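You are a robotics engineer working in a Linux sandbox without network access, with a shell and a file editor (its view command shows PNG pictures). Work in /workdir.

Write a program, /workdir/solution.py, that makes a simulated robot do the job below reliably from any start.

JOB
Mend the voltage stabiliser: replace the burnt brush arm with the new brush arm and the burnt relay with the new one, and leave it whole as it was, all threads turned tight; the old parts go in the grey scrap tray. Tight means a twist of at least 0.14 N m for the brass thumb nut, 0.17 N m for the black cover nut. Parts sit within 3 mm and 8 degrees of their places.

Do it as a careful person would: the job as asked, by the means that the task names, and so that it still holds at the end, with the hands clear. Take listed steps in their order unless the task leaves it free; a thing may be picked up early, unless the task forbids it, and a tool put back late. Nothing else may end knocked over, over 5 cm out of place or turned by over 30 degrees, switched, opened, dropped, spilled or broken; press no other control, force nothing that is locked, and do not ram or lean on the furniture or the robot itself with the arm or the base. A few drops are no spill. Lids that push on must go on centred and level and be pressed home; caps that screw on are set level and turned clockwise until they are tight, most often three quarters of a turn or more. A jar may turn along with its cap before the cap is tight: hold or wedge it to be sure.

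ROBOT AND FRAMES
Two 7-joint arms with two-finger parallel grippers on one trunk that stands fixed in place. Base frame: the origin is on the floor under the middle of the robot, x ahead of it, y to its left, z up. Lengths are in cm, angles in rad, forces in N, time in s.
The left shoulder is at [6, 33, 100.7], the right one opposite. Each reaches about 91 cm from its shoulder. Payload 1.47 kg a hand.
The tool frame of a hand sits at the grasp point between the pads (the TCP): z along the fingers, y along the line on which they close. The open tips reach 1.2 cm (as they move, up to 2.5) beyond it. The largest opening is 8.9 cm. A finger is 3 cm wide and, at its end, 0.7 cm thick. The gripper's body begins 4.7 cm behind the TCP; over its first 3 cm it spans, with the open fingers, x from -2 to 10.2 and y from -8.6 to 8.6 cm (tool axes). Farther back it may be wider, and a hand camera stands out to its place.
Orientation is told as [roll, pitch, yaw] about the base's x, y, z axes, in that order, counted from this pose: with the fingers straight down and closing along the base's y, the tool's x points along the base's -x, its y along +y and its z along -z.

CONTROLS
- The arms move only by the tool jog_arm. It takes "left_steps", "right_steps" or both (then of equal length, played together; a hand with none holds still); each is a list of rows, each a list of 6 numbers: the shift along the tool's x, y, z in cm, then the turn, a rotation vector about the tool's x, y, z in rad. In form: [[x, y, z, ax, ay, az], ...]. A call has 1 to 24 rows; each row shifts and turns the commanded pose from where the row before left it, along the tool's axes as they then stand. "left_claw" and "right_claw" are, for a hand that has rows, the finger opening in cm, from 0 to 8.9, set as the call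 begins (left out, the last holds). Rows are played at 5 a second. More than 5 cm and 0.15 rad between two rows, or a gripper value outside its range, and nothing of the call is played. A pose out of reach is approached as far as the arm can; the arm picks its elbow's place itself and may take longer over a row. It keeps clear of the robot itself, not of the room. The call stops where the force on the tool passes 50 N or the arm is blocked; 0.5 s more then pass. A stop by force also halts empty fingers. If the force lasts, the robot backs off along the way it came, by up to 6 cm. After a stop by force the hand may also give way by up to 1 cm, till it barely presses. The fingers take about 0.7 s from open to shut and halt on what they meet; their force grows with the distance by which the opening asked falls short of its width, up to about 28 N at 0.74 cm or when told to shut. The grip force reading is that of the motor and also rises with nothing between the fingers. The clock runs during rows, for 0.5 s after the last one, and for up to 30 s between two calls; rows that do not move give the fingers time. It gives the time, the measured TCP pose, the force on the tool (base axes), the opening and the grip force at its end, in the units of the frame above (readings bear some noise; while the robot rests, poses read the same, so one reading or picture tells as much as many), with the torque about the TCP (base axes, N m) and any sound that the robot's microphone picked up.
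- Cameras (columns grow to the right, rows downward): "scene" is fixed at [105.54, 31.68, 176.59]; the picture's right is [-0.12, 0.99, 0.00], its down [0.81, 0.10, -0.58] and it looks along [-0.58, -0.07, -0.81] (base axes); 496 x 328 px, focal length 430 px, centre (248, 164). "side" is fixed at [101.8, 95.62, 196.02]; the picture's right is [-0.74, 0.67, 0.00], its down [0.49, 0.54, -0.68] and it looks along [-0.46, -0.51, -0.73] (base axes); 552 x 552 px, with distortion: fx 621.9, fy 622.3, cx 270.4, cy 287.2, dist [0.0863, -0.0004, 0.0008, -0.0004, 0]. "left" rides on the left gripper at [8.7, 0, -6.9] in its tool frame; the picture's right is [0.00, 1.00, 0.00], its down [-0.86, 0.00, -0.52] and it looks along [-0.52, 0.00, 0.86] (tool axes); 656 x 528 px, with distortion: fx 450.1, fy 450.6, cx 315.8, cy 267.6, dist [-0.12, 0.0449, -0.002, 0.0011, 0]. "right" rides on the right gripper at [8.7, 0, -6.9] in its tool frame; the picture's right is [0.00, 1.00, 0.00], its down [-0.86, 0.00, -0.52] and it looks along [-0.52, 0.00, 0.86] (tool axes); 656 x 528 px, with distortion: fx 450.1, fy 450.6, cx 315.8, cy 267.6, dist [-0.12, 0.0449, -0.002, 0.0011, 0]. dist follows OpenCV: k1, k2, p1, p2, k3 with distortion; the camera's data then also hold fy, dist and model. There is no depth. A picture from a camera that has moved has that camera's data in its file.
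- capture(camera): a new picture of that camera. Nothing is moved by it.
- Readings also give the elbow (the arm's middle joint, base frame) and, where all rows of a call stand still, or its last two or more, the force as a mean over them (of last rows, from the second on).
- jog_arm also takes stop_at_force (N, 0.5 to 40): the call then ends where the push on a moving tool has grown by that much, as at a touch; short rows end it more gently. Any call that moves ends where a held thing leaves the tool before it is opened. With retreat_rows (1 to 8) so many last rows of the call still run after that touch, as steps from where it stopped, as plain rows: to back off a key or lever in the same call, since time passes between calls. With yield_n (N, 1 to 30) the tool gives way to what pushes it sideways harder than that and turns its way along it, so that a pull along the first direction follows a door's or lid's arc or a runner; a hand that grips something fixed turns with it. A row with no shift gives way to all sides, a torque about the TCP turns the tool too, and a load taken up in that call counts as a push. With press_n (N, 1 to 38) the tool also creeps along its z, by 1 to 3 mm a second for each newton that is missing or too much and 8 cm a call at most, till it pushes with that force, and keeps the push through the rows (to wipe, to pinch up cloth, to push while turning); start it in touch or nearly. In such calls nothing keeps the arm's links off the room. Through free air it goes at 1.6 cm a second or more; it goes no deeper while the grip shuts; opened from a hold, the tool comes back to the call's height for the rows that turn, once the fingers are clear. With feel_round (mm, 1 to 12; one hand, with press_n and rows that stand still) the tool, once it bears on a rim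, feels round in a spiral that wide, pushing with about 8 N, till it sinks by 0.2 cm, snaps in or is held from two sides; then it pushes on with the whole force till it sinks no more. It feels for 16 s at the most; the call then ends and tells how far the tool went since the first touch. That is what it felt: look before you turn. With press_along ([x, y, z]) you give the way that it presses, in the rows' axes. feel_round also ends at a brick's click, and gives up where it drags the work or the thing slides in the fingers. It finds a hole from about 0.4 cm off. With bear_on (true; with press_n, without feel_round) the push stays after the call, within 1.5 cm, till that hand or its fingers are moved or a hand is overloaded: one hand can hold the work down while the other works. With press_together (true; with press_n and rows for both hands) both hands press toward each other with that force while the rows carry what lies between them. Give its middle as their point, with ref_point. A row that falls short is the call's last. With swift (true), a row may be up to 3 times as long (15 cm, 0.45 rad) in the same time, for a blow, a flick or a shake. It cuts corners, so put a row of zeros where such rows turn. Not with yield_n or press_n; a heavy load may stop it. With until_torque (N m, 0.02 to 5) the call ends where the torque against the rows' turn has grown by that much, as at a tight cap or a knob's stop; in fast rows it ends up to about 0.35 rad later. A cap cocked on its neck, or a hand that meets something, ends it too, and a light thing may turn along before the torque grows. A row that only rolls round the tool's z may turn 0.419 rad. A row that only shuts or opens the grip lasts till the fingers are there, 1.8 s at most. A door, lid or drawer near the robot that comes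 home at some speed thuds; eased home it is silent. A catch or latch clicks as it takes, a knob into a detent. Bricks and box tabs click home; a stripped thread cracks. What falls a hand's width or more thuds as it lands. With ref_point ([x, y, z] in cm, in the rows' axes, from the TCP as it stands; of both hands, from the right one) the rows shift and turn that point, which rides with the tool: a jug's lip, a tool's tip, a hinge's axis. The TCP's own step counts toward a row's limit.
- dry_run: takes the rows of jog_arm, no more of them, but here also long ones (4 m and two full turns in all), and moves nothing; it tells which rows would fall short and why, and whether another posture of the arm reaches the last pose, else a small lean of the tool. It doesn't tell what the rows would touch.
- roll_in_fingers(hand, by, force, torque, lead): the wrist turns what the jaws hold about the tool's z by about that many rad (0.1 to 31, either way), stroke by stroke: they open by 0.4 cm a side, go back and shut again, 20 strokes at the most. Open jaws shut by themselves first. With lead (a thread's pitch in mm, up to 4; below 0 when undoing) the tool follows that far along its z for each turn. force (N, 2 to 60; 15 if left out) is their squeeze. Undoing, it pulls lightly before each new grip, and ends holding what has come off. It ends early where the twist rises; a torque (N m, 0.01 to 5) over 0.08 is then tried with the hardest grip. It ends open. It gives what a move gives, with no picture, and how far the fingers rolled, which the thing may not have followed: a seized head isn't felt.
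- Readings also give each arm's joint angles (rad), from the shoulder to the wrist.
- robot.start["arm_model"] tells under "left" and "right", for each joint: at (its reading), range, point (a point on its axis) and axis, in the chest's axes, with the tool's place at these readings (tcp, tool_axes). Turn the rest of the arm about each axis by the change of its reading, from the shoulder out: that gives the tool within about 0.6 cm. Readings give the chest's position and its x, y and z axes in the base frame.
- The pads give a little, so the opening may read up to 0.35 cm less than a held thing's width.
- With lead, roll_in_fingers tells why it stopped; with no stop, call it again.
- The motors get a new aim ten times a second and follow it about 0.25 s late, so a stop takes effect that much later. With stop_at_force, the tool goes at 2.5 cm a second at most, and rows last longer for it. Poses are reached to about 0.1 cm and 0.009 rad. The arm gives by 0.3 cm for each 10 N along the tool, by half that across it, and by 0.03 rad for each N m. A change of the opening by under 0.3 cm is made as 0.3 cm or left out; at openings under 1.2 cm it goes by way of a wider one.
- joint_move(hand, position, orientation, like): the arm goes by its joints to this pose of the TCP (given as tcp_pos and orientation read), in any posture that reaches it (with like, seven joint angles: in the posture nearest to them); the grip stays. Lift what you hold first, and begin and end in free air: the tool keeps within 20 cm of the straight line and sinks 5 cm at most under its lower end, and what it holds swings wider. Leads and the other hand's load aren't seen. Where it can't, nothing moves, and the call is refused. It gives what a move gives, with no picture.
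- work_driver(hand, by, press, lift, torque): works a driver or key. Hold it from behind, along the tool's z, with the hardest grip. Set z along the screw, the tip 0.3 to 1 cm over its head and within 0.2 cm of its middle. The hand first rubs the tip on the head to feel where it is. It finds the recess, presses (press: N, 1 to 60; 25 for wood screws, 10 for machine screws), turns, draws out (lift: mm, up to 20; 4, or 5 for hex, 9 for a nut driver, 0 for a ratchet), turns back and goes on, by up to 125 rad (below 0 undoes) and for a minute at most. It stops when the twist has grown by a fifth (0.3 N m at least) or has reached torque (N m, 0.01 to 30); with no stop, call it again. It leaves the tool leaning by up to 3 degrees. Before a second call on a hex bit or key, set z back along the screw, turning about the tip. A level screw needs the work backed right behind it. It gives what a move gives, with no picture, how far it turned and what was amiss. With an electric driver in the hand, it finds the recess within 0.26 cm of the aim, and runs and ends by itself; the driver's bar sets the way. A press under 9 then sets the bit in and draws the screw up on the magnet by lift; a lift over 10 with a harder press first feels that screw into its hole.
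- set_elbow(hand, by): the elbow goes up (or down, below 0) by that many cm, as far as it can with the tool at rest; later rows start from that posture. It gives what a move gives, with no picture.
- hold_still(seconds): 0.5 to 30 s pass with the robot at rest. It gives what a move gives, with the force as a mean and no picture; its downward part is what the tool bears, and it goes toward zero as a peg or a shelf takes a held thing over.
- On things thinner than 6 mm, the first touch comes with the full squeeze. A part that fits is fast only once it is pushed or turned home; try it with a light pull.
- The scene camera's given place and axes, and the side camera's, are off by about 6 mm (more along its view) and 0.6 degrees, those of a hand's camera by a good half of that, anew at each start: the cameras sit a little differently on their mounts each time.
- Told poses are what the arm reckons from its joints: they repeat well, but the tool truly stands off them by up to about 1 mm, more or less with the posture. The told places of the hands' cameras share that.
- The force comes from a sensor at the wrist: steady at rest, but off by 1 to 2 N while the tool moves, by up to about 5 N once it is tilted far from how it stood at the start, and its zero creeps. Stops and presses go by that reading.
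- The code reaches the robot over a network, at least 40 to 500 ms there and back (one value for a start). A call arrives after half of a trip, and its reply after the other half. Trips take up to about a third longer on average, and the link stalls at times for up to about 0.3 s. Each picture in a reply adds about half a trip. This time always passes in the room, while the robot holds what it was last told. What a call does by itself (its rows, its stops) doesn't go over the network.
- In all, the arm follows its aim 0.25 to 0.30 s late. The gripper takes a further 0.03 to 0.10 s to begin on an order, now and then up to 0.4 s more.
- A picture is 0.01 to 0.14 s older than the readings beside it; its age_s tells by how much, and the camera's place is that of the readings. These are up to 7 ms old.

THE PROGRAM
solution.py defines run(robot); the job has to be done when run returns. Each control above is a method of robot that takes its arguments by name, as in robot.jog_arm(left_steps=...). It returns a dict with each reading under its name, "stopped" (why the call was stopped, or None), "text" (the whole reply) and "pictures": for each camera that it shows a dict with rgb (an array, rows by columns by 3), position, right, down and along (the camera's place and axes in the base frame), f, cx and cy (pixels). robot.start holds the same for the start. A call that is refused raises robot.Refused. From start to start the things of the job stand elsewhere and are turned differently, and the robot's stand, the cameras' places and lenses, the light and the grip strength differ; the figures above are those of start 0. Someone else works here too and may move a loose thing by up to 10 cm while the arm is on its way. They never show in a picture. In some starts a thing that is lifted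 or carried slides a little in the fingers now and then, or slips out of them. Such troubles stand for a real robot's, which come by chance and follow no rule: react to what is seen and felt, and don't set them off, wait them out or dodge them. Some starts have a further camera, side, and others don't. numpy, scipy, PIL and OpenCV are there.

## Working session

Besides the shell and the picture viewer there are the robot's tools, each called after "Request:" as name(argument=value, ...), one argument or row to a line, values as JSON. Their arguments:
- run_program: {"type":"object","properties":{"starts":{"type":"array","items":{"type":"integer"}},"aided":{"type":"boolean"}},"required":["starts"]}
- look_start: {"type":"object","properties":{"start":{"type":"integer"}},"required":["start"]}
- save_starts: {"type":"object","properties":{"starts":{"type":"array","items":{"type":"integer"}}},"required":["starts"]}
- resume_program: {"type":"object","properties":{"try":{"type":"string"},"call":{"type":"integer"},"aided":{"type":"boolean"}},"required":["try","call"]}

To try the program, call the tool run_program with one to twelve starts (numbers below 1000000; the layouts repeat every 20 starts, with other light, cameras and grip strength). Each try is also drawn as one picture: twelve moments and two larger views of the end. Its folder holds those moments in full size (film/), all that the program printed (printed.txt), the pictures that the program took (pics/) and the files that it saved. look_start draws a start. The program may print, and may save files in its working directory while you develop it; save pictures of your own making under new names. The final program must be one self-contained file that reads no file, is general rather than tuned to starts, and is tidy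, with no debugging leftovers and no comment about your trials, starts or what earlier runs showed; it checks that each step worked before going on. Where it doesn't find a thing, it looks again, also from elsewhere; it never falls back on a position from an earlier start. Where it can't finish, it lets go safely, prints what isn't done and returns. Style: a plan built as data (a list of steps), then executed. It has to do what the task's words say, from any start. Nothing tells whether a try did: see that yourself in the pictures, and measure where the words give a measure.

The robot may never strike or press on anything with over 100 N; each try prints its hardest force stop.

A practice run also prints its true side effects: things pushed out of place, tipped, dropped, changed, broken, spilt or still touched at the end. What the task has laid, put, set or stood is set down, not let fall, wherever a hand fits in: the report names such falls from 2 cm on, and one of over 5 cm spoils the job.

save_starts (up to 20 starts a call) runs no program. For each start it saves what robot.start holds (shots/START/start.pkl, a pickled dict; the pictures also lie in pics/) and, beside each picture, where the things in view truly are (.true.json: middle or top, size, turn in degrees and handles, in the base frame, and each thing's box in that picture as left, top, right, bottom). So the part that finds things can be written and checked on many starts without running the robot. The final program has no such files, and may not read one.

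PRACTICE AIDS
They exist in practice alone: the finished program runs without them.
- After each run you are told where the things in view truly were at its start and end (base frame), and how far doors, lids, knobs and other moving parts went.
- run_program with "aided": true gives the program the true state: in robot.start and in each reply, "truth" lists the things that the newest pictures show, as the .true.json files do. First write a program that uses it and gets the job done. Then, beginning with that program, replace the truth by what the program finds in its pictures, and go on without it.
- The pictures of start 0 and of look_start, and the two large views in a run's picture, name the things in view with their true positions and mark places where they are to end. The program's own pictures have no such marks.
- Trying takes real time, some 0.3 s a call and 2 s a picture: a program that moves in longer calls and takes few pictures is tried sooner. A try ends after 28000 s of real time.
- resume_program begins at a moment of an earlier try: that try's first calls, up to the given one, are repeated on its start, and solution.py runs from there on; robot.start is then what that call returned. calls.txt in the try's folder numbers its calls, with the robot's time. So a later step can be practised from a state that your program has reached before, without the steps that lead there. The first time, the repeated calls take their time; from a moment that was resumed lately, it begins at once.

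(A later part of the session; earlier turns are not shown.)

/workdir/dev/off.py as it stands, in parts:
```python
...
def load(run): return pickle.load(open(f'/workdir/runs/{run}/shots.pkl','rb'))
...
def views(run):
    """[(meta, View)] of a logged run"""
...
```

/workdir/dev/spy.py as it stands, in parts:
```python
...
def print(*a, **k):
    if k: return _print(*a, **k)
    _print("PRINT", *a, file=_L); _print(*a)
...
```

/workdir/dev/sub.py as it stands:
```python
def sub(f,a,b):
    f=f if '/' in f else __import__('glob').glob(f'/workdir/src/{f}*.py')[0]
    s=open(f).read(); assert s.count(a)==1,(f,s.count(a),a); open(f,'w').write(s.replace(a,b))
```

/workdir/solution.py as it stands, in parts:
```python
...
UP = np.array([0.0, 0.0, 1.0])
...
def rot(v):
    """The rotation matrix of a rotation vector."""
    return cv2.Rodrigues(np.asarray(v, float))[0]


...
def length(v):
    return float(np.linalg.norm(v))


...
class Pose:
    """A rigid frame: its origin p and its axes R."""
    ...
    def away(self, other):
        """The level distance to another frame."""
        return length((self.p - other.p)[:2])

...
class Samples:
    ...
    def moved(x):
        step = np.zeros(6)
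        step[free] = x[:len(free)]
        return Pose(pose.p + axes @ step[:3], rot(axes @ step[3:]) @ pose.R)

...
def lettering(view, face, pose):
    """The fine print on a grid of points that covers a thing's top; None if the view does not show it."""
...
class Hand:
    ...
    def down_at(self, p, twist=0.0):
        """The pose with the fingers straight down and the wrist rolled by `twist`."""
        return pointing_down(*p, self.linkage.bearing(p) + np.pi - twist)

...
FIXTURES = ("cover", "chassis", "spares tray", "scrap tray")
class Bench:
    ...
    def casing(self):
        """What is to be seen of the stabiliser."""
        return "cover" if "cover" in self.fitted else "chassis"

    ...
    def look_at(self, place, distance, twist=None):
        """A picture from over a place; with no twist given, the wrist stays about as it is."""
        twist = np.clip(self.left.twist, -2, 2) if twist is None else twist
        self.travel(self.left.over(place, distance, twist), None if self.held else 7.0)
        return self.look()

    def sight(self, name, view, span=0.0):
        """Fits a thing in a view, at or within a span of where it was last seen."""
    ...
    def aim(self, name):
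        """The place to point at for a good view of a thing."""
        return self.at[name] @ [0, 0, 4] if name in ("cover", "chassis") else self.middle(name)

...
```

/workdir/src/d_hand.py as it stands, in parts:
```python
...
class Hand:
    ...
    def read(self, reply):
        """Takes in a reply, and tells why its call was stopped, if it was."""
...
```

```bash
cd /workdir && cat src/c_things.py; cat dev/build.py; awk 'length>120{print FILENAME":"FNR": "length}' src/*.py; head -5 runs/039_start165/calls.txt
```

```text
# ---------------------------------------------------------------- the things of the job


class Shape:
    """The model of a thing. Its frame lies at its foot, with x along its long side.

    `solids` are convex sets of points that enclose it; of a part, the first is the one to be held.
    `size` is its radius, `cue` its material, and it looks the same after a turn by `period` (0: after any).
    `rests` are the ways in which a part may come to lie, and `aim` is where it is best held.
    """

    def __init__(self, edges, marks, solids, size, period, cue="", rests=(np.eye(3),), aim=None):
        self.edges, self.marks, self.solids, self.size, self.period = edges, marks, solids, size, period
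        self.cue, self.rests = cue, rests
        self.points = np.concatenate(solids)
        self.low, self.high = solids[0].min(0), solids[0].max(0)
        self.middle = (self.low + self.high) / 2
        self.aim = self.middle if aim is None else np.array(aim, float)


WALL_TOP, COVER_TOP, STUD_TOP = 8.8, 9.0, 10.2
HUB = (-2.6, 0.4)  # the middle of the coil, on the chassis
PITCH, COLLAR = 0.1, 0.4  # of the nuts
ON_SIDE, ON_END, ON_TOP = rot([np.pi / 2, 0, 0]), rot([0, np.pi / 2, 0]), rot([np.pi, 0, 0])


def nut_shape(radius, neck, height, cue):
    """A knurled drum on a narrower collar."""
    top = on_face(UP, circle(0, 0, height, 0.27, count=16))
    underside = on_face(-UP, circle(0, 0, 0, 0.27, count=16), circle(0, 0, 0, neck, count=20))
    return Shape(Samples(*drum_ridges(radius, COLLAR, height, cue, 32), *top, *underside),
                 Samples(*halo(drum_ridges(radius, COLLAR, height, cue, 10), 0.35, 0.5)),
                 [np.r_[drum(0, 0, (COLLAR, height), radius), drum(0, 0, (0,), neck)]],
                 1.8, 0, cue, (np.eye(3), ON_SIDE, ON_TOP, rot([0.72, 0, 0])))


def arm_shape(cue):
    body = (-0.9, 4), (-0.8, 0.8), (0, 1)
    top = on_face(UP, *rectangle((2.1, 3.8), (-0.3, 0.3), 1.02, "yellow", gap=0.12),
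                  circle(0, 0, 1, 0.27, count=12), circle(1.2, 0, 1, 0.21, count=12))
    underside = on_face(-UP, circle(0, 0, 0, 0.27, count=12), circle(1.2, 0, 0, 0.21, count=12))
    strip = spots("yellow", [(2.4, 0, 1), (3, 0, 1), (3.5, 0, 1)], UP)
    return Shape(Samples(*box_ridges(body, cue, 0.2), *top, *underside),
                 Samples(*halo(box_ridges(body, cue, 1.2), 0.3, 0.6), strip),
                 [block(*body, 1), block((3, 3.7), (-0.3, 0.3), (-0.6, 0))], 2.5, 2 * np.pi, cue,
                 (np.eye(3), ON_TOP, ON_SIDE, ON_SIDE.T, ON_END.T), (0.7, 0, 0.5))


def relay_shape(cue):
    body = (-1.4, 1.4), (-1.05, 1.05), (0, 3.3)
    return Shape(Samples(*box_ridges(body, cue, 0.17)), Samples(*halo(box_ridges(body, cue, 1), 0.35, 0.6)),
                 [block(*body, 1), block((-0.75, 0.75), (-0.3, 0.3), (-0.8, 0))], 2.4, np.pi, cue,
                 (np.eye(3), ON_SIDE, ON_END))


def tray_shape(half_x, half_y, height, cue):
    x, y = np.array([-half_x, half_x]), np.array([-half_y, half_y])
    edges = Samples(*rectangle(x, y, height, cue, -1, 0.3, 1), *rectangle(x, y, 0.1, "", 1, 0.6, 1),
                    *rectangle(x + [0.3, -0.3], y + [0.3, -0.3], height, "", 1, 0.6, 1))
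    marks = Samples(*rectangle(x * 0.82, y * 0.82, height / 2, cue, gap=3),
                    *[piece for other in ("-" + cue, "wood") for z, facing in ((height, -1), (0, 1))
                      for piece in rectangle(x * 1.18, y * 1.18, z, other, facing, 3)])
    rims = [block(x, s * (half_y - np.array([0, 0.7])), (0, height)) for s in (1, -1)]
    rims += [block(s * (half_x - np.array([0, 0.7])), y, (0, height)) for s in (1, -1)]
    return Shape(edges, marks, [block(x, y, (0, 0.35)), *rims], 8.5, np.pi)


def cover_shape():
    x, y = (-8.55, 8.55), (-6.1, 6.1)
    skirts = [edge((8.55 * e, *a), (8.55 * e, *b), out, "red", (e, 0, 0), 0.6) for e in (1, -1)
              for a, b, out in (((-6.1, 0.8), (6.1, 0.8), (0, 0, -1)), ((-6.1, 1), (-6.1, 8.5), (0, -1, 0)),
                                ((6.1, 1), (6.1, 8.5), (0, 1, 0)))]
    edges = Samples(*rectangle(x, y, COVER_TOP, "red", -1, 0.3, 0.3),
                    *rectangle(x, y, COVER_TOP, "", 1, 0.4, 0.3), *skirts)
    marks = Samples(*rectangle((-7.4, 7.4), (-5, 5), COVER_TOP, "red", gap=3),
                    *[spots("red", [(8.55 * e, -5, 2), (8.55 * e, 5, 2)], (e, 0, 0)) for e in (1, -1)],
                    spots("cool", [(-2.5, 0, 12), (0, 0, 12), (2.5, 0, 12)]),
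                    *rectangle((-9.7, 9.7), (-7.2, 7.2), COVER_TOP, "-red", -1, 3),
                    spots("-red", [(a, b, COVER_TOP) for a in (-6, 0, 6) for b in (-7.2, 7.2)]))
    solids = [block((-4.2, 4.2), (-0.7, 0.7), (9.8, 12), 2), block(x, y, (WALL_TOP, COVER_TOP), 2),
              *[block((8.55 * e,), y, (0.8, COVER_TOP), 2) for e in (1, -1)]]
    slants = [rot(tilt * axis) for tilt in (0.25, 0.5, 0.8) for axis in spokes(8, 0)[:4]]
    return Shape(edges, marks, solids, 7.0, np.pi, "red", (np.eye(3), *slants))


def chassis_shape():
    x, sides = (-8.2, 8.2), ((-6, -5.7), (5.7, 6))
    walls = [block(x, y, (0, WALL_TOP)) for y in sides]
    screens = walls + [block((-5.8, 0.6), (-2.8, 3.6), (0, 4.9))]
    rims = [piece for y in sides for piece in rectangle(x, y, WALL_TOP, "white", gap=0.7)]
    ends = [edge((8.19 * e, *a), (8.19 * e, *b), (e, 0, 0), "white", (-e, 0, 0), 0.45) for e in (1, -1)
            for a, b in (((-5.7, 0.84), (5.7, 0.84)), ((-5.7, 1), (-5.7, WALL_TOP)), ((5.7, 1), (5.7, WALL_TOP)))]
    board = rectangle((2.2, 7.75), (-3.2, 2.8), 1.26, "green", gap=0.4)
    coil = [circle(*HUB, 5.01, 2.88, count=40), circle(*HUB, 5.53, 1.7, "", -1)]
    marks = Samples(circle(*HUB, 5, 3.3, "brown", count=10),
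                    spots("green", [(7.2, 2.2, 1.26), (5.5, 2.2, 1.26), (7.3, -2.8, 1.26)]),
                    spots("white", [(a, b, 7.5) for a in (-7, -3.5, 0, 3.5, 7) for b in (-5.69, 5.69)]),
                    *rectangle((-9.4, 9.4), (-7, 7), WALL_TOP, "-white", -1, 3), solids=screens)
    solids = [block(x, (-6, 6), (0, 0.85)), *walls, block((2.2, 7.75), (-3.2, 2.8), (0, 1.4)),
              block((3.2, 6.35), (-2, 0.4), (0, 3.3)), drum(3, 1.9, (0, 2.7), 0.45),
              drum(*HUB, (0, 5), 4.05, 24), drum(*HUB, (0, 5.55), 1.7), drum(*HUB, (0, 7.65), 0.25),
              *[drum(7 * s, 4 * s, (0, z), r) for s in (1, -1) for z, r in ((WALL_TOP, 0.5), (STUD_TOP, 0.25))]]
    return Shape(Samples(*rims, *ends, *board, *coil, solids=screens), marks, solids, 7.0, 2 * np.pi)


BLACK_NUT = nut_shape(1.17, 0.73, 1.6, "cool")
SHAPES = {"cover": cover_shape(), "chassis": chassis_shape(),
          "spares tray": tray_shape(5.5, 7, 1.6, "green"), "scrap tray": tray_shape(6.5, 5.5, 2.8, "cool"),
          "first cover nut": BLACK_NUT, "second cover nut": BLACK_NUT, "brass nut": nut_shape(1.08, 0.61, 1.5, "brass"),
          "burnt arm": arm_shape("soot"), "new arm": arm_shape("white"),
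          "burnt relay": relay_shape("brown"), "new relay": relay_shape("yellow")}

# Where the parts belong on the chassis, and how far above that they first meet a stud or the socket.
Seat = namedtuple("Seat", "pose entry")
ARM_SEAT, RELAY_SEAT = Seat(upright(*HUB, 5.6), 2.05), Seat(upright(4.8, -0.8, 3.3), 0.8)
SEATS = {"cover": Seat(upright(0, 0, 0), 1.4), "brass nut": Seat(upright(*HUB, 6.6), 1.05),
         "first cover nut": Seat(upright(7, 4, COVER_TOP), 1.2),
         "second cover nut": Seat(upright(-7, -4, COVER_TOP), 1.2),
         "burnt arm": ARM_SEAT, "new arm": ARM_SEAT, "burnt relay": RELAY_SEAT, "new relay": RELAY_SEAT}

RELAY_LID = np.stack(np.meshgrid(np.arange(-1.3, 1.31, 0.04), np.arange(-0.92, 0.93, 0.04), 3.3), -1)[:, :, 0]

# The blocks that the new parts stand on in their tray, in the parts' frames.
HOLDERS = {"new arm": block((-0.9, 2.7), (-1.05, 1.05), (-1, 0)),
           "new relay": block((-1.8, 1.8), (-1.4, 1.4), (-1.3, -0.8))}
import sys,glob,base64,argparse
a=argparse.ArgumentParser(); a.add_argument('--final',action='store_true'); a.add_argument('--ck'); a.add_argument('--first',type=int); a.add_argument('--last',type=int); a.add_argument('--extra'); a.add_argument('-v',action='store_true')
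a=a.parse_args()
s=''.join(open(f).read() for f in sorted(glob.glob('/workdir/src/?_*.py')))
if not a.final:
    ck=''
    if a.ck:
        run,i=a.ck.split(':'); f=glob.glob(f'/workdir/runs/{run}*/ck{int(i):02d}_*.pkl')[0]; ck=base64.b64encode(open(f,'rb').read()).decode(); print(f)
    s+=f'\nCHECKPOINT={ck!r}\nFIRST={a.first}\nLAST={a.last}\nVERBOSE={a.v}\n'+open('/workdir/dev/spy.py').read()
    if a.extra: s+=open(a.extra).read()
compile(s,'solution.py','exec')
open('/workdir/solution.py','w').write(s)
src/b_vision.py:484: 122
src/e_bench.py:181: 122
src/f_job.py:7: 124
src/f_job.py:181: 126
1 1.7 s joint_move
2 1.8 s capture
3 7.3 s jog_arm
4 10.3 s jog_arm
5 16.8 s joint_move
```

```bash
cd /workdir && cat dev/sub.py && python - <<'E'
import sys; sys.path.insert(0,'dev')
from sub import sub
sub('b_vision','''        prints = [lettering(view, face, candidate) for view in views]
        return max((cv2.matchTemplate(p, label[4:-4, 4:-4], cv2.TM_CCOEFF_NORMED).max() for p in prints if p is not None),
                   default=0.2)
''','''        prints = [p for p in (lettering(view, face, candidate) for view in views) if p is not None]
        return max((cv2.matchTemplate(p, label[4:-4, 4:-4], cv2.TM_CCOEFF_NORMED).max() for p in prints), default=0.2)
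''')
sub('e_bench','''            for other in FIXTURES:
                if other != name and other not in self.fitted - {self.casing()} and length(self.aim(other) - centre) < 16:
                    self.sight(other, views[0], 13)
''','''            for other in self.beside(name, centre, 16):
                self.sight(other, views[0], 13)
''')
sub('e_bench','''    def look_round(self, name):
        """Checks on the big things beside one that has moved."""
        beside = [other for other in FIXTURES if other not in (name, self.held, *self.astray)
                  and (other not in self.fitted or other == self.casing()) and self.at[other].away(self.at[name]) < 20]
        for other in beside:
            self.sight(other, self.look_at(self.aim(other), 20), 13)
''','''    def beside(self, name, place, span):
        """The big things, other than a named one, that stand in the open within a span of a place."""
        hidden = {name, self.held, *self.astray, *(self.fitted - {self.casing()})}
        return [other for other in FIXTURES if other not in hidden and self.at[other].away(Pose(place)) < span]

    def look_round(self, name):
        """Checks on the big things beside one that has moved."""
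        for other in self.beside(name, self.at[name].p, 20):
            self.sight(other, self.look_at(self.aim(other), 20), 13)
''')
sub('f_job','''HANDLES += [grip._replace(pose=grip.pose @ Pose([0, 0, 2.2]) @ Pose(0 * UP, rot([0, lean, 0])) @ Pose([0, 0, -2.5]), cost=3)
''','''HANDLES += [grip._replace(pose=grip.pose @ Pose(2.2 * UP, rot([0, lean, 0])) @ Pose(-2.5 * UP), cost=3)
''')
sub('f_job','''            turns = [hand.down_at(place.p, twist).R @ rot([0, way.lean, 0]) for twist in (0, 0.8, -0.8, 1.6, -1.6, 2.4, -2.4)]
            for axes in turns:
''','''            for twist in (0, 0.8, -0.8, 1.6, -1.6, 2.4, -2.4):
                axes = hand.down_at(place.p, twist).R @ rot([0, way.lean, 0])
''')
E
awk 'length>120{print FILENAME":"FNR": "length}' src/*.py; python dev/build.py --final && python -m pyflakes solution.py 2>&1 | head; wc -l solution.py; grep -n "print(" solution.py; python dev/p1.py 0 2>&1 | tail -5
```

```text
def sub(f,a,b):
    f=f if '/' in f else __import__('glob').glob(f'/workdir/src/{f}*.py')[0]
    s=open(f).read(); assert s.count(a)==1,(f,s.count(a),a); open(f,'w').write(s.replace(a,b))
python3.13: No module named pyflakes
2139 solution.py
2135:            print(f"Stopped: {trouble}. Not done:", "; ".join(" ".join(s).replace("_", " ") for s in PLAN[index:]))
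2139:    print("The stabiliser is mended and closed.")
  scrap burnt relay: tilt12 tw-0.0 low0.39 at[ 2.  -1.   2.8] 
  new relay [tilt8 tw1.0 c0.8 w2.1 o1.1 tip[0.06 0.   1.25]] seat tw1.0 
  cover [tilt0 tw1.5 c0.0 w1.400000000000001 o2.0 tip[ 0.    0.   10.15]] seat tw1.0 
  first cover nut [tilt0 tw0.0 c0.4 w2.34 o1.1 tip[0.  0.  0.2]] seat tw0.1 
  second cover nut [tilt0 tw0.2 c0.4 w2.34 o1.1 tip[0.  0.  0.2]] seat tw0.2 1s
```

Request:
run_program(
  starts=[218,219,200,204,206,209,208,217,211,213],
  aided=false,
)

```text
start 218: the program ran to its end; ended at 1248 s after 686 calls; force stops 0; side effects: none; picture: runs/040_start218/film.png
truly, at the start (base frame, cm): voltage stabiliser middle [49.9, 37.2, 81.1], turned -110.0 degrees; new brush arm middle [43.4, -2.3, 77.6], turned -76.0 degrees; red steel cover middle [49.9, 37.2, 82.4], turned -110.0 degrees; new relay middle [49.2, -0.8, 78.9], turned -76.0 degrees; black cover nut middle [51.2, 29.2, 85.8], turned -110.0 degrees; black cover nut middle [48.5, 45.1, 85.8], turned -110.0 degrees; scrap top [46.5, -17.3, 76.4], turned -92.0 degrees; green spares tray middle [46.3, -1.5, 76.8], turned -76.0 degrees; grey scrap tray middle [46.5, -17.3, 77.4], turned -92.0 degrees; large screwdriver middle [81.0, 38.5, 77.1], turned -15.0 degrees; iron temperature wheel middle [72.4, 64.6, 77.9], turned to 25.0 degrees (shut -125.0, open 125.0)
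truly, at the end (base frame, cm): voltage stabiliser middle [49.9, 37.2, 81.1], turned -110.0 degrees; new brush arm middle [50.7, 38.0, 81.8], turned -111.0 degrees; red steel cover middle [50.0, 37.2, 82.4], turned -110.0 degrees; new relay middle [47.5, 32.9, 80.5], turned -110.0 degrees; black cover nut middle [51.2, 29.2, 85.8], turned -69.0 degrees; black cover nut middle [48.5, 45.1, 85.8], turned -80.0 degrees; burnt brush arm middle [47.6, -19.8, 77.0], turned 129.0 degrees; burnt relay middle [45.7, -15.3, 78.4], turned -141.0 degrees; scrap top [46.5, -17.3, 76.4], turned -92.0 degrees
truly, parts that move: iron temperature wheel turns from -125 (shut) to 125 (open) degrees: 25 at the start, 25 to 25 on the way, 25 at the end; nipper handle turns from 0 (shut) to 30 (open) degrees: 29.8 at the start, 29.8 to 29.8 on the way, 29.8 at the end; tweezer leaf turns from 0 (shut) to 3 (open) degrees: 3.2 at the start, 3.2 to 3.2 on the way, 3.2 at the end
The stabiliser is mended and closed.

start 219: the program ran to its end; ended at 1287 s after 693 calls; force stops 0; side effects: none; picture: runs/040_start219/film.png
truly, at the start (base frame, cm): voltage stabiliser middle [61.5, 31.2, 81.1], turned -82.0 degrees; new brush arm middle [58.2, -1.8, 77.6], turned -73.0 degrees; red steel cover middle [61.5, 31.2, 82.4], turned -82.0 degrees; new relay middle [63.9, 0.1, 78.9], turned -73.0 degrees; black cover nut middle [66.4, 24.8, 85.8], turned -82.0 degrees; black cover nut middle [56.6, 37.6, 85.8], turned -82.0 degrees; scrap top [63.5, -18.9, 76.4], turned -112.0 degrees; green spares tray middle [61.0, -0.8, 76.8], turned -73.0 degrees; grey scrap tray middle [63.5, -18.9, 77.4], turned -112.0 degrees
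truly, at the end (base frame, cm): voltage stabiliser middle [61.4, 31.2, 81.1], turned -82.0 degrees; new brush arm middle [61.7, 32.2, 81.8], turned -82.0 degrees; red steel cover middle [61.4, 31.2, 82.4], turned -82.0 degrees; new relay middle [61.2, 26.3, 80.6], turned -82.0 degrees; black cover nut middle [66.3, 24.8, 85.8], turned -174.0 degrees; black cover nut middle [56.6, 37.6, 85.8], turned -78.0 degrees; burnt brush arm middle [63.9, -16.9, 77.0], turned -42.0 degrees; burnt relay middle [60.9, -19.6, 77.4], turned -132.0 degrees; scrap top [63.5, -19.0, 76.4], turned -112.0 degrees
truly, parts that move: nipper handle turns from 0 (shut) to 30 (open) degrees: 29.8 at the start, 29.8 to 29.8 on the way, 29.8 at the end; iron temperature wheel turns from -125 (shut) to 125 (open) degrees: 25 at the start, 25 to 25 on the way, 25 at the end; tweezer leaf turns from 0 (shut) to 3 (open) degrees: 3.2 at the start, 3.2 to 3.2 on the way, 3.2 at the end
The stabiliser is mended and closed.

start 200: the program ran to its end; ended at 1379 s after 721 calls; force stops 0; side effects: none; picture: runs/040_start200/film.png
truly, at the start (base frame, cm): voltage stabiliser middle [60.1, 28.0, 81.1], turned -65.0 degrees; new brush arm middle [63.4, 2.1, 77.6], turned -81.0 degrees; red steel cover middle [60.1, 28.0, 82.4], turned -65.0 degrees; new relay middle [69.3, 3.2, 78.9], turned -81.0 degrees; black cover nut middle [66.7, 23.3, 85.8], turned -65.0 degrees; black cover nut middle [53.5, 32.6, 85.8], turned -65.0 degrees; scrap top [64.7, -14.5, 76.4], turned -77.0 degrees; green spares tray middle [66.3, 2.7, 76.8], turned -81.0 degrees; grey scrap tray middle [64.7, -14.5, 77.4], turned -77.0 degrees
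truly, at the end (base frame, cm): voltage stabiliser middle [60.0, 27.9, 81.1], turned -65.0 degrees; new brush arm middle [60.0, 29.0, 81.8], turned -65.0 degrees; red steel cover middle [60.0, 27.9, 82.4], turned -65.0 degrees; new relay middle [61.4, 23.2, 80.5], turned -65.0 degrees; black cover nut middle [66.6, 23.3, 85.8], turned -151.0 degrees; black cover nut middle [53.5, 32.6, 85.8], turned -30.0 degrees; burnt brush arm middle [65.4, -13.1, 77.0], turned -38.0 degrees; burnt relay middle [64.3, -16.1, 78.4], turned 141.0 degrees; scrap top [64.7, -14.5, 76.4], turned -77.0 degrees
truly, parts that move: nipper handle turns from 0 (shut) to 30 (open) degrees: 29.8 at the start, 29.8 to 29.8 on the way, 29.8 at the end; tweezer leaf turns from 0 (shut) to 3 (open) degrees: 3.2 at the start, 3.2 to 3.2 on the way, 3.2 at the end
The stabiliser is mended and closed.

start 204: the program ran to its end; ended at 1329 s after 754 calls; force stops 0; side effects: none; picture: runs/040_start204/film.png
truly, at the start (base frame, cm): voltage stabiliser middle [68.2, 7.5, 81.1], turned -88.0 degrees; new brush arm middle [67.3, -13.1, 77.6], turned -72.0 degrees; red steel cover middle [68.2, 7.5, 82.4], turned -88.0 degrees; new relay middle [73.0, -11.1, 78.9], turned -72.0 degrees; black cover nut middle [72.5, 0.7, 85.8], turned -88.0 degrees; black cover nut middle [63.9, 14.3, 85.8], turned -88.0 degrees; scrap top [65.5, -28.4, 76.4], turned -89.0 degrees; grey scrap tray middle [65.5, -28.4, 77.4], turned -89.0 degrees; green spares tray middle [70.1, -12.0, 76.8], turned -72.0 degrees
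truly, at the end (base frame, cm): voltage stabiliser middle [67.6, 7.5, 81.1], turned -87.0 degrees; new brush arm middle [67.9, 8.5, 81.8], turned -87.0 degrees; red steel cover middle [67.7, 7.6, 82.4], turned -87.0 degrees; new relay middle [67.1, 2.7, 80.6], turned -86.0 degrees; black cover nut middle [72.0, 0.8, 85.8], turned -142.0 degrees; black cover nut middle [63.2, 14.3, 85.8], turned -144.0 degrees; burnt brush arm middle [65.1, -29.9, 77.0], turned -44.0 degrees; burnt relay middle [65.7, -25.7, 77.4], turned -136.0 degrees; scrap top [65.5, -28.4, 76.4], turned -89.0 degrees
truly, parts that move: nipper handle turns from 0 (shut) to 30 (open) degrees: 29.8 at the start, 29.8 to 29.8 on the way, 29.8 at the end
The stabiliser is mended and closed.

start 206: the program ran to its end; ended at 1378 s after 710 calls; force stops 0; side effects: none; picture: runs/040_start206/film.png
truly, at the start (base frame, cm): voltage stabiliser middle [51.7, 12.0, 81.1], turned -51.0 degrees; new brush arm middle [59.0, -7.9, 77.6], turned -98.0 degrees; red steel cover middle [51.7, 12.0, 82.4], turned -51.0 degrees; new relay middle [65.0, -8.6, 78.9], turned -98.0 degrees; black cover nut middle [59.2, 9.1, 85.8], turned -51.0 degrees; black cover nut middle [44.2, 14.9, 85.8], turned -51.0 degrees; scrap top [66.5, -24.5, 76.4], turned -105.0 degrees; green spares tray middle [62.0, -8.2, 76.8], turned -98.0 degrees; grey scrap tray middle [66.5, -24.5, 77.4], turned -105.0 degrees
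truly, at the end (base frame, cm): voltage stabiliser middle [51.7, 12.0, 81.1], turned -51.0 degrees; new brush arm middle [51.4, 13.0, 81.8], turned -50.0 degrees; red steel cover middle [51.7, 11.9, 82.4], turned -51.0 degrees; new relay middle [54.1, 7.7, 80.6], turned -50.0 degrees; black cover nut middle [59.2, 9.1, 85.8], turned -111.0 degrees; black cover nut middle [44.1, 14.8, 85.8], turned -14.0 degrees; burnt brush arm middle [66.7, -23.0, 77.0], turned -41.0 degrees; burnt relay middle [64.3, -25.5, 77.4], turned -134.0 degrees; scrap top [66.6, -24.5, 76.4], turned -105.0 degrees
truly, parts that move: nipper handle turns from 0 (shut) to 30 (open) degrees: 29.8 at the start, 29.8 to 29.8 on the way, 29.8 at the end; tweezer leaf turns from 0 (shut) to 3 (open) degrees: 3.2 at the start, 3.2 to 3.2 on the way, 3.2 at the end
The stabiliser is mended and closed.

start 209: the program ran to its end; ended at 1473 s after 802 calls; force stops 0; side effects: none; picture: runs/040_start209/film.png
truly, at the start (base frame, cm): voltage stabiliser middle [51.7, 24.4, 81.1], turned -90.0 degrees; new brush arm middle [60.9, -11.6, 77.6], turned -69.0 degrees; red steel cover middle [51.7, 24.4, 82.4], turned -90.0 degrees; new relay middle [66.5, -9.3, 78.9], turned -69.0 degrees; black cover nut middle [55.7, 17.4, 85.8], turned -90.0 degrees; black cover nut middle [47.8, 31.5, 85.8], turned -90.0 degrees; scrap top [60.9, -27.6, 76.4], turned -94.0 degrees; green spares tray middle [63.7, -10.4, 76.8], turned -69.0 degrees
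truly, at the end (base frame, cm): voltage stabiliser middle [51.7, 24.4, 81.1], turned -90.0 degrees; new brush arm middle [52.2, 25.5, 81.8], turned -90.0 degrees; red steel cover middle [51.8, 24.5, 82.4], turned -90.0 degrees; new relay middle [50.9, 19.6, 80.6], turned -92.0 degrees; black cover nut middle [55.7, 17.4, 85.8], turned -122.0 degrees; black cover nut middle [47.8, 31.5, 85.8], turned -69.0 degrees; burnt brush arm middle [61.8, -26.5, 77.0], turned -48.0 degrees; burnt relay middle [60.5, -28.9, 78.4], turned 132.0 degrees; scrap top [60.9, -27.6, 76.4], turned -94.0 degrees
truly, parts that move: nipper handle turns from 0 (shut) to 30 (open) degrees: 29.8 at the start, 29.8 to 29.8 on the way, 29.8 at the end; iron temperature wheel turns from -125 (shut) to 125 (open) degrees: 25 at the start, 25 to 25 on the way, 25 at the end; tweezer leaf turns from 0 (shut) to 3 (open) degrees: 3.2 at the start, 3.2 to 3.2 on the way, 3.2 at the end
The stabiliser is mended and closed.

start 208: the program ran to its end; ended at 1152 s after 666 calls; force stops 0; side effects: none; picture: runs/040_start208/film.png
truly, at the start (base frame, cm): voltage stabiliser middle [44.4, 3.6, 81.1], turned -51.0 degrees; new brush arm middle [52.5, -14.9, 77.6], turned -96.0 degrees; red steel cover middle [44.4, 3.6, 82.4], turned -51.0 degrees; new relay middle [58.5, -15.5, 78.9], turned -96.0 degrees; black cover nut middle [51.9, 0.6, 85.8], turned -51.0 degrees; black cover nut middle [36.9, 6.5, 85.8], turned -51.0 degrees; scrap top [48.0, -32.7, 76.4], turned -111.0 degrees; grey scrap tray middle [48.0, -32.7, 77.4], turned -111.0 degrees; green spares tray middle [55.5, -15.1, 76.8], turned -96.0 degrees; large screwdriver middle [81.0, 23.5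, 77.1], turned -15.0 degrees; white solvent dish middle [69.0, -39.0, 77.7], turned -90.0 degrees; soldering iron cord middle [72.1, 18.5, 76.7]
truly, at the end (base frame, cm): voltage stabiliser middle [44.4, 3.6, 81.1], turned -51.0 degrees; new brush arm middle [44.0, 4.6, 81.8], turned -52.0 degrees; red steel cover middle [44.4, 3.6, 82.4], turned -52.0 degrees; new relay middle [46.8, -0.7, 80.6], turned -51.0 degrees; black cover nut middle [51.9, 0.6, 85.8], turned -122.0 degrees; black cover nut middle [36.9, 6.5, 85.8], turned -19.0 degrees; burnt brush arm middle [48.6, -31.4, 77.0], turned -59.0 degrees; burnt relay middle [45.4, -32.8, 77.4], turned -148.0 degrees; scrap top [48.0, -32.7, 76.4], turned -111.0 degrees; grey scrap tray middle [48.0, -32.7, 77.4], turned -111.0 degrees
truly, parts that move: iron temperature wheel turns from -125 (shut) to 125 (open) degrees: 25 at the start, 25 to 25 on the way, 25 at the end; tweezer leaf turns from 0 (shut) to 3 (open) degrees: 3.2 at the start, 3.2 to 3.2 on the way, 3.2 at the end; nipper handle turns from 0 (shut) to 30 (open) degrees: 29.8 at the start, 29.8 to 29.8 on the way, 29.8 at the end
The stabiliser is mended and closed.

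start 217: the program ran to its end; ended at 1252 s after 683 calls; force stops 0; side effects: none; picture: runs/040_start217/film.png
truly, at the start (base frame, cm): voltage stabiliser middle [57.4, 12.0, 81.1], turned -141.0 degrees; new brush arm middle [60.4, -8.7, 77.6], turned -92.0 degrees; red steel cover middle [57.4, 12.0, 82.4], turned -141.0 degrees; new relay middle [66.4, -8.7, 78.9], turned -92.0 degrees; black cover nut middle [54.5, 4.5, 85.8], turned -141.0 degrees; black cover nut middle [60.2, 19.6, 85.8], turned -141.0 degrees; scrap top [58.1, -24.3, 76.4], turned -112.0 degrees; grey scrap tray middle [58.1, -24.3, 77.4], turned -112.0 degrees; green spares tray middle [63.4, -8.6, 76.8], turned -92.0 degrees
truly, at the end (base frame, cm): voltage stabiliser middle [57.4, 12.1, 81.1], turned -140.0 degrees; new brush arm middle [58.4, 12.5, 81.8], turned -141.0 degrees; red steel cover middle [57.3, 12.1, 82.4], turned -140.0 degrees; new relay middle [53.1, 9.6, 80.5], turned -141.0 degrees; black cover nut middle [54.5, 4.5, 85.8], turned 167.0 degrees; black cover nut middle [60.2, 19.6, 85.8], turned 169.0 degrees; burnt brush arm middle [57.6, -26.6, 77.0], turned 133.0 degrees; burnt relay middle [57.4, -21.1, 77.4], turned -129.0 degrees; scrap top [58.0, -24.3, 76.4], turned -111.0 degrees
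truly, parts that move: nipper handle turns from 0 (shut) to 30 (open) degrees: 29.8 at the start, 29.8 to 29.8 on the way, 29.8 at the end; tweezer leaf turns from 0 (shut) to 3 (open) degrees: 3.2 at the start, 3.2 to 3.2 on the way, 3.2 at the end
The stabiliser is mended and closed.

start 211: the program ran to its end; ended at 1211 s after 683 calls; force stops 0; side effects: none; picture: runs/040_start211/film.png
truly, at the start (base frame, cm): voltage stabiliser middle [41.2, 17.3, 81.1], turned -72.0 degrees; new brush arm middle [52.3, -1.2, 77.6], turned -85.0 degrees; red steel cover middle [41.2, 17.3, 82.4], turned -72.0 degrees; new relay middle [58.2, -0.5, 78.9], turned -85.0 degrees; black cover nut middle [47.2, 11.8, 85.8], turned -72.0 degrees; black cover nut middle [35.3, 22.7, 85.8], turned -72.0 degrees; scrap top [49.1, -18.0, 76.4], turned -109.0 degrees; grey scrap tray middle [49.1, -18.0, 77.4], turned -109.0 degrees; green spares tray middle [55.3, -0.8, 76.8], turned -85.0 degrees
truly, at the end (base frame, cm): voltage stabiliser middle [41.2, 17.3, 81.1], turned -72.0 degrees; new brush arm middle [41.3, 18.4, 81.8], turned -72.0 degrees; red steel cover middle [41.2, 17.2, 82.4], turned -72.0 degrees; new relay middle [41.9, 12.5, 80.6], turned -73.0 degrees; black cover nut middle [47.2, 11.9, 85.8], turned -57.0 degrees; black cover nut middle [35.2, 22.7, 85.8], turned 150.0 degrees; burnt brush arm middle [48.3, -19.8, 77.0], turned -50.0 degrees; burnt relay middle [50.6, -16.5, 78.4], turned -140.0 degrees; scrap top [49.1, -18.0, 76.4], turned -109.0 degrees
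truly, parts that move: iron temperature wheel turns from -125 (shut) to 125 (open) degrees: 25 at the start, 25 to 25 on the way, 25 at the end; nipper handle turns from 0 (shut) to 30 (open) degrees: 29.8 at the start, 29.8 to 29.8 on the way, 29.8 at the end
The stabiliser is mended and closed.

start 213: the program ran to its end; ended at 1364 s after 736 calls; force stops 0; side effects: none; picture: runs/040_start213/film.png
truly, at the start (base frame, cm): voltage stabiliser middle [52.9, 17.6, 81.1], turned -66.0 degrees; new brush arm middle [43.4, -1.2, 77.6], turned -96.0 degrees; red steel cover middle [52.9, 17.6, 82.4], turned -66.0 degrees; new relay middle [49.4, -1.7, 78.9], turned -96.0 degrees; black cover nut middle [59.5, 12.9, 85.8], turned -66.0 degrees; black cover nut middle [46.4, 22.3, 85.8], turned -66.0 degrees; scrap top [52.5, -17.2, 76.4], turned -68.0 degrees; green spares tray middle [46.4, -1.4, 76.8], turned -96.0 degrees; grey scrap tray middle [52.5, -17.2, 77.4], turned -68.0 degrees
truly, at the end (base frame, cm): voltage stabiliser middle [52.9, 17.6, 81.1], turned -66.0 degrees; new brush arm middle [52.9, 18.7, 81.8], turned -66.0 degrees; red steel cover middle [52.9, 17.6, 82.4], turned -66.0 degrees; new relay middle [54.1, 12.9, 80.6], turned -66.0 degrees; black cover nut middle [59.4, 12.9, 85.8], turned -42.0 degrees; black cover nut middle [46.4, 22.3, 85.8], turned -70.0 degrees; burnt brush arm middle [53.8, -17.9, 77.0], turned -48.0 degrees; burnt relay middle [50.4, -14.8, 78.4], turned -137.0 degrees; scrap top [52.5, -17.2, 76.4], turned -68.0 degrees
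truly, parts that move: iron temperature wheel turns from -125 (shut) to 125 (open) degrees: 25 at the start, 25 to 25 on the way, 25 at the end; nipper handle turns from 0 (shut) to 30 (open) degrees: 29.8 at the start, 29.8 to 29.8 on the way, 29.8 at the end; tweezer leaf turns from 0 (shut) to 3 (open) degrees: 3.2 at the start, 3.2 to 3.2 on the way, 3.2 at the end
The stabiliser is mended and closed.
```

```bash
cd /workdir && cp solution.py old/final_040.py && ls runs/040_start209 && cat runs/040_start209/printed.txt && awk '{$1="";$2="";$3="";print}' runs/040_start*/calls.txt | cut -c1-110 | sed 's/[0-9.]\+/N/g' | sort | uniq -c | sort -rn | head -30; for d in runs/040_*; do echo $d $(wc -l < $d/calls.txt) $(grep -c roll_in $d/calls.txt) $(grep -c joint_move $d/calls.txt) $(grep -c capture $d/calls.txt); done
```

```text
calls.txt
film
film.png
pics
printed.txt
solution.py
The stabiliser is mended and closed.
   6190    jog_arm
    874    capture
     40    joint_move
     30    roll_in_fingers
runs/040_start200 721 3 4 90
runs/040_start204 754 3 4 88
runs/040_start206 710 3 4 87
runs/040_start208 666 3 4 79
runs/040_start209 802 3 4 113
runs/040_start211 683 3 4 84
runs/040_start213 736 3 4 95
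runs/040_start217 683 3 4 79
runs/040_start218 686 3 4 80
runs/040_start219 693 3 4 79
```

View /workdir/runs/040_start209/film.png

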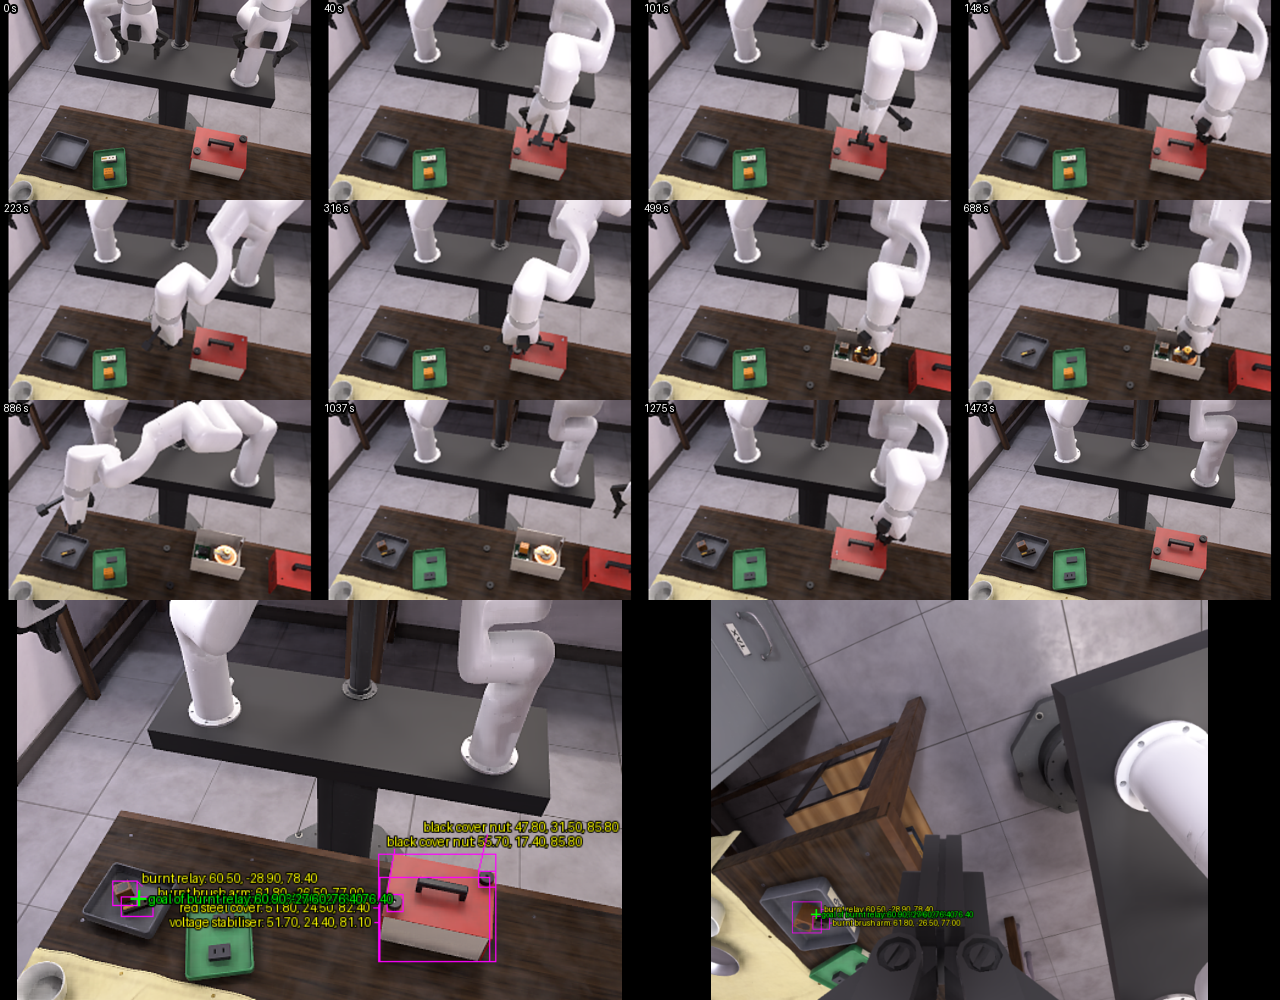

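```bash
cd /workdir && ls runs/040_start209/pics | head -5; ls runs/040_start209/pics | wc -l; python - <<'E'
import json,glob,numpy as np,re
f=sorted(glob.glob('runs/040_start209/pics/*.json'))[3]; print(f, open(f).read()[:600])
E
cat dev/mont.py | head -30
```

```text
000_left.json
000_left.png
000_right.json
000_right.png
000_scene.json
234
runs/040_start209/pics/000_side.json {"position": [51.52, 51.84, 167.61], "right": [-0.9977, -0.0674, 0.0], "down": [-0.0593, 0.8776, -0.4758], "along": [0.0321, -0.4747, -0.8796], "f": 752.4, "cx": 270.4, "cy": 287.2, "fy": 752.9, "dist": [0.0863, -0.0004, 0.0008, -0.0004, 0], "model": "radial", "age_s": 0.044}
import sys
from PIL import Image, ImageDraw
out=sys.argv[1]; cols=int(sys.argv[2]); fs=sys.argv[3:]
ims=[Image.open(f).convert('RGB') for f in fs]
w=max(i.width for i in ims);h=max(i.height for i in ims)
W=Image.new('RGB',(w*cols,h*((len(ims)+cols-1)//cols)))
for k,(i,f) in enumerate(zip(ims,fs)):
    ImageDraw.Draw(i).text((3,3),f.split('/')[-1],fill=(255,255,0))
    W.paste(i,((k%cols)*w,(k//cols)*h))
W.save(out)
```

```bash
cd /workdir && cat > dev/seq.py <<'E'
# lists, for a run, the places that the left camera's TCP pointed at with the time of each capture
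import json,glob,sys,numpy as np
for d in sys.argv[1:]:
    calls=[l.split() for l in open(d+'/calls.txt')]
    caps=[c for c in calls if c[3]=='capture']
    fs=[f for f in sorted(glob.glob(d+'/pics/*.json')) if '/000_' not in f]
    out=[]
    for c,f in zip(caps,fs):
        j=json.load(open(f)); p=np.array(j['position']); r,dn,al=[np.array(j[k]) for k in('right','down','along')]
        z=-0.517*dn+0.856*al; x=-0.856*dn-0.517*al; t=p-8.7*x+6.9*z
        out.append(f"{f.split('/')[-1][:3]}@{float(c[1]):.0f}({t[0]:.0f},{t[1]:.0f},{t[2]:.0f})")
    print(d); print(' '.join(out[15:]))
E
python dev/seq.py runs/040_start219 runs/040_start209 runs/040_start213
```

```text
runs/040_start219
054@94(62,31,95) 058@101(61,31,95) 061@105(57,37,90) 124@207(56,37,89) 136@227(61,31,95) 139@231(66,25,90) 197@328(66,25,89) 209@348(61,31,95) 213@353(62,31,91) 217@358(61,31,89) 230@380(62,31,97) 232@382(62,31,95) 235@385(62,34,88) 291@483(62,34,86) 304@507(61,31,95) 307@510(62,33,88) 312@516(62,33,84) 314@519(62,33,87) 318@525(60,-16,90) 321@528(61,-20,83) 330@544(61,31,95) 333@548(58,-2,89) 336@551(58,-1,83) 343@559(58,-1,80) 348@568(62,33,88) 350@570(62,33,88) 361@585(62,31,95) 363@588(49,27,89) 366@592(49,27,81) 370@598(49,27,79) 374@603(61,34,88) 376@604(61,34,88) 385@618(62,34,88) 435@722(61,31,95) 466@773(61,26,86) 474@782(61,26,83) 486@803(62,40,96) 488@808(60,-16,90) 491@812(61,-19,85) 500@828(61,31,95) 502@832(64,-0,90) 505@836(64,0,85) 513@844(64,0,81) 516@848(61,27,88) 519@852(61,26,85) 561@939(62,31,95) 563@942(56,59,94) 566@948(56,59,91) 570@953(56,59,88) 577@963(61,31,99) 587@980(61,31,95) 589@983(50,17,88) 593@988(50,17,81) 597@993(50,17,79) 601@999(56,38,90) 603@1000(56,37,90) 617@1022(57,38,91) 670@1133(61,31,95) 672@1136(61,14,88) 675@1142(61,14,81) 680@1147(61,14,79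) 686@1154(66,25,90) 688@1155(66,25,90) 699@1172(66,25,91)
runs/040_start209
053@89(63,-10,91) 056@91(63,-10,92) 058@95(63,-10,92) 061@102(52,25,95) 065@109(52,25,95) 068@112(48,32,90) 132@215(48,32,89) 146@236(52,25,95) 149@240(56,17,90) 207@337(56,17,89) 218@355(52,24,95) 221@360(52,25,91) 228@367(52,24,89) 238@384(54,51,109) 240@389(54,51,109) 243@396(54,51,109) 246@402(50,52,102) 248@406(50,52,102) 250@410(50,52,102) 254@419(50,52,91) 261@425(50,52,88) 271@440(52,24,97) 273@446(52,25,95) 277@449(52,27,88) 334@551(52,27,86) 345@568(52,24,95) 348@573(52,26,88) 354@579(52,26,84) 356@581(52,26,87) 360@588(57,-24,90) 362@590(61,-25,83) 370@604(51,24,95) 372@608(60,-11,89) 375@611(61,-11,83) 379@616(61,-11,80) 384@623(52,26,89) 386@624(52,26,88) 393@636(52,24,95) 395@639(66,33,89) 398@644(66,33,81) 404@651(66,33,79) 409@656(52,27,88) 411@658(52,25,95) 413@661(52,27,88) 420@673(52,27,89) 473@810(52,25,95) 500@854(51,20,86) 506@861(51,20,83) 517@881(51,34,96) 520@886(58,-24,90) 523@891(59,-28,84) 531@907(52,25,95) 533@911(65,-8,90) 536@915(66,-9,85) 542@921(66,-9,81) 545@926(51,20,90) 547@928(52,24,95) 550@932(51,20,85) 587@999(52,24,95) 589@1002(54,51,94) 592@1008(54,51,91) 596@1013(54,51,88) 605@1026(53,44,109) 607@1030(53,44,109) 611@1037(53,44,109) 613@1043(54,49,102) 615@1047(54,49,102) 617@1051(54,49,102) 620@1057(54,49,91) 623@1060(54,49,94) 625@1062(51,54,94) 629@1068(52,24,95) 631@1072(51,54,94) 634@1074(51,54,91) 641@1082(51,54,88) 651@1093(51,46,109) 653@1097(51,47,109) 656@1105(51,46,109) 658@1110(51,52,102) 660@1114(51,52,102) 662@1118(51,52,102) 665@1125(51,52,91) 670@1130(51,52,88) 677@1139(52,25,99) 689@1157(52,25,95) 691@1160(52,7,88) 694@1165(52,7,81) 698@1169(52,7,79) 702@1176(48,31,92) 704@1177(48,32,90) 720@1201(48,31,91) 773@1311(52,25,95) 775@1314(65,11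,88) 778@1318(65,11,81) 785@1326(65,11,79) 789@1331(56,17,90) 791@1332(56,17,90) 808@1359(56,17,91)
runs/040_start213
054@92(53,18,95) 058@100(53,18,95) 061@104(46,22,90) 129@210(46,22,89) 143@232(53,18,95) 147@236(60,13,90) 204@334(60,13,89) 212@347(57,33,99) 215@351(57,33,99) 218@359(57,33,99) 220@363(65,44,89) 222@367(65,44,89) 225@371(65,44,89) 228@376(65,44,81) 234@382(65,44,79) 245@399(53,17,95) 248@404(53,18,91) 254@410(53,18,89) 267@433(53,18,97) 269@434(53,18,95) 273@438(52,20,88) 331@542(52,20,86) 341@560(53,18,95) 344@566(53,20,88) 349@571(53,19,84) 351@574(53,19,87) 354@579(52,-17,91) 356@581(53,-17,84) 364@594(53,18,95) 366@597(44,-1,89) 369@601(44,-0,83) 374@606(44,-0,80) 378@612(53,20,88) 380@613(53,19,88) 390@629(53,18,95) 392@631(50,31,89) 396@634(50,31,81) 400@639(50,31,79) 404@645(52,20,88) 406@646(52,20,88) 416@662(52,20,89) 471@775(53,18,95) 494@815(54,13,86) 499@821(54,13,83) 510@840(54,27,96) 512@845(52,-17,91) 514@847(50,-15,85) 523@862(53,18,95) 525@865(49,-2,90) 528@869(49,-1,85) 534@875(49,-1,82) 538@880(54,13,90) 541@884(54,13,85) 581@964(53,17,95) 584@967(48,46,94) 587@972(48,46,91) 591@977(48,46,88) 599@989(48,46,109) 601@993(48,46,109) 604@1001(48,46,109) 606@1006(49,46,102) 608@1010(49,46,102) 610@1015(49,46,102) 613@1018(49,46,91) 618@1023(49,46,88) 625@1033(53,18,99) 635@1051(53,18,95) 637@1053(39,13,89) 640@1058(39,13,81) 647@1065(39,13,79) 651@1070(47,22,90) 653@1072(47,22,90) 667@1095(47,22,91) 720@1213(53,18,95) 722@1216(57,33,89) 725@1223(57,33,81) 729@1228(57,33,79) 734@1235(60,13,92) 736@1236(59,13,90) 748@1255(60,13,91)
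```

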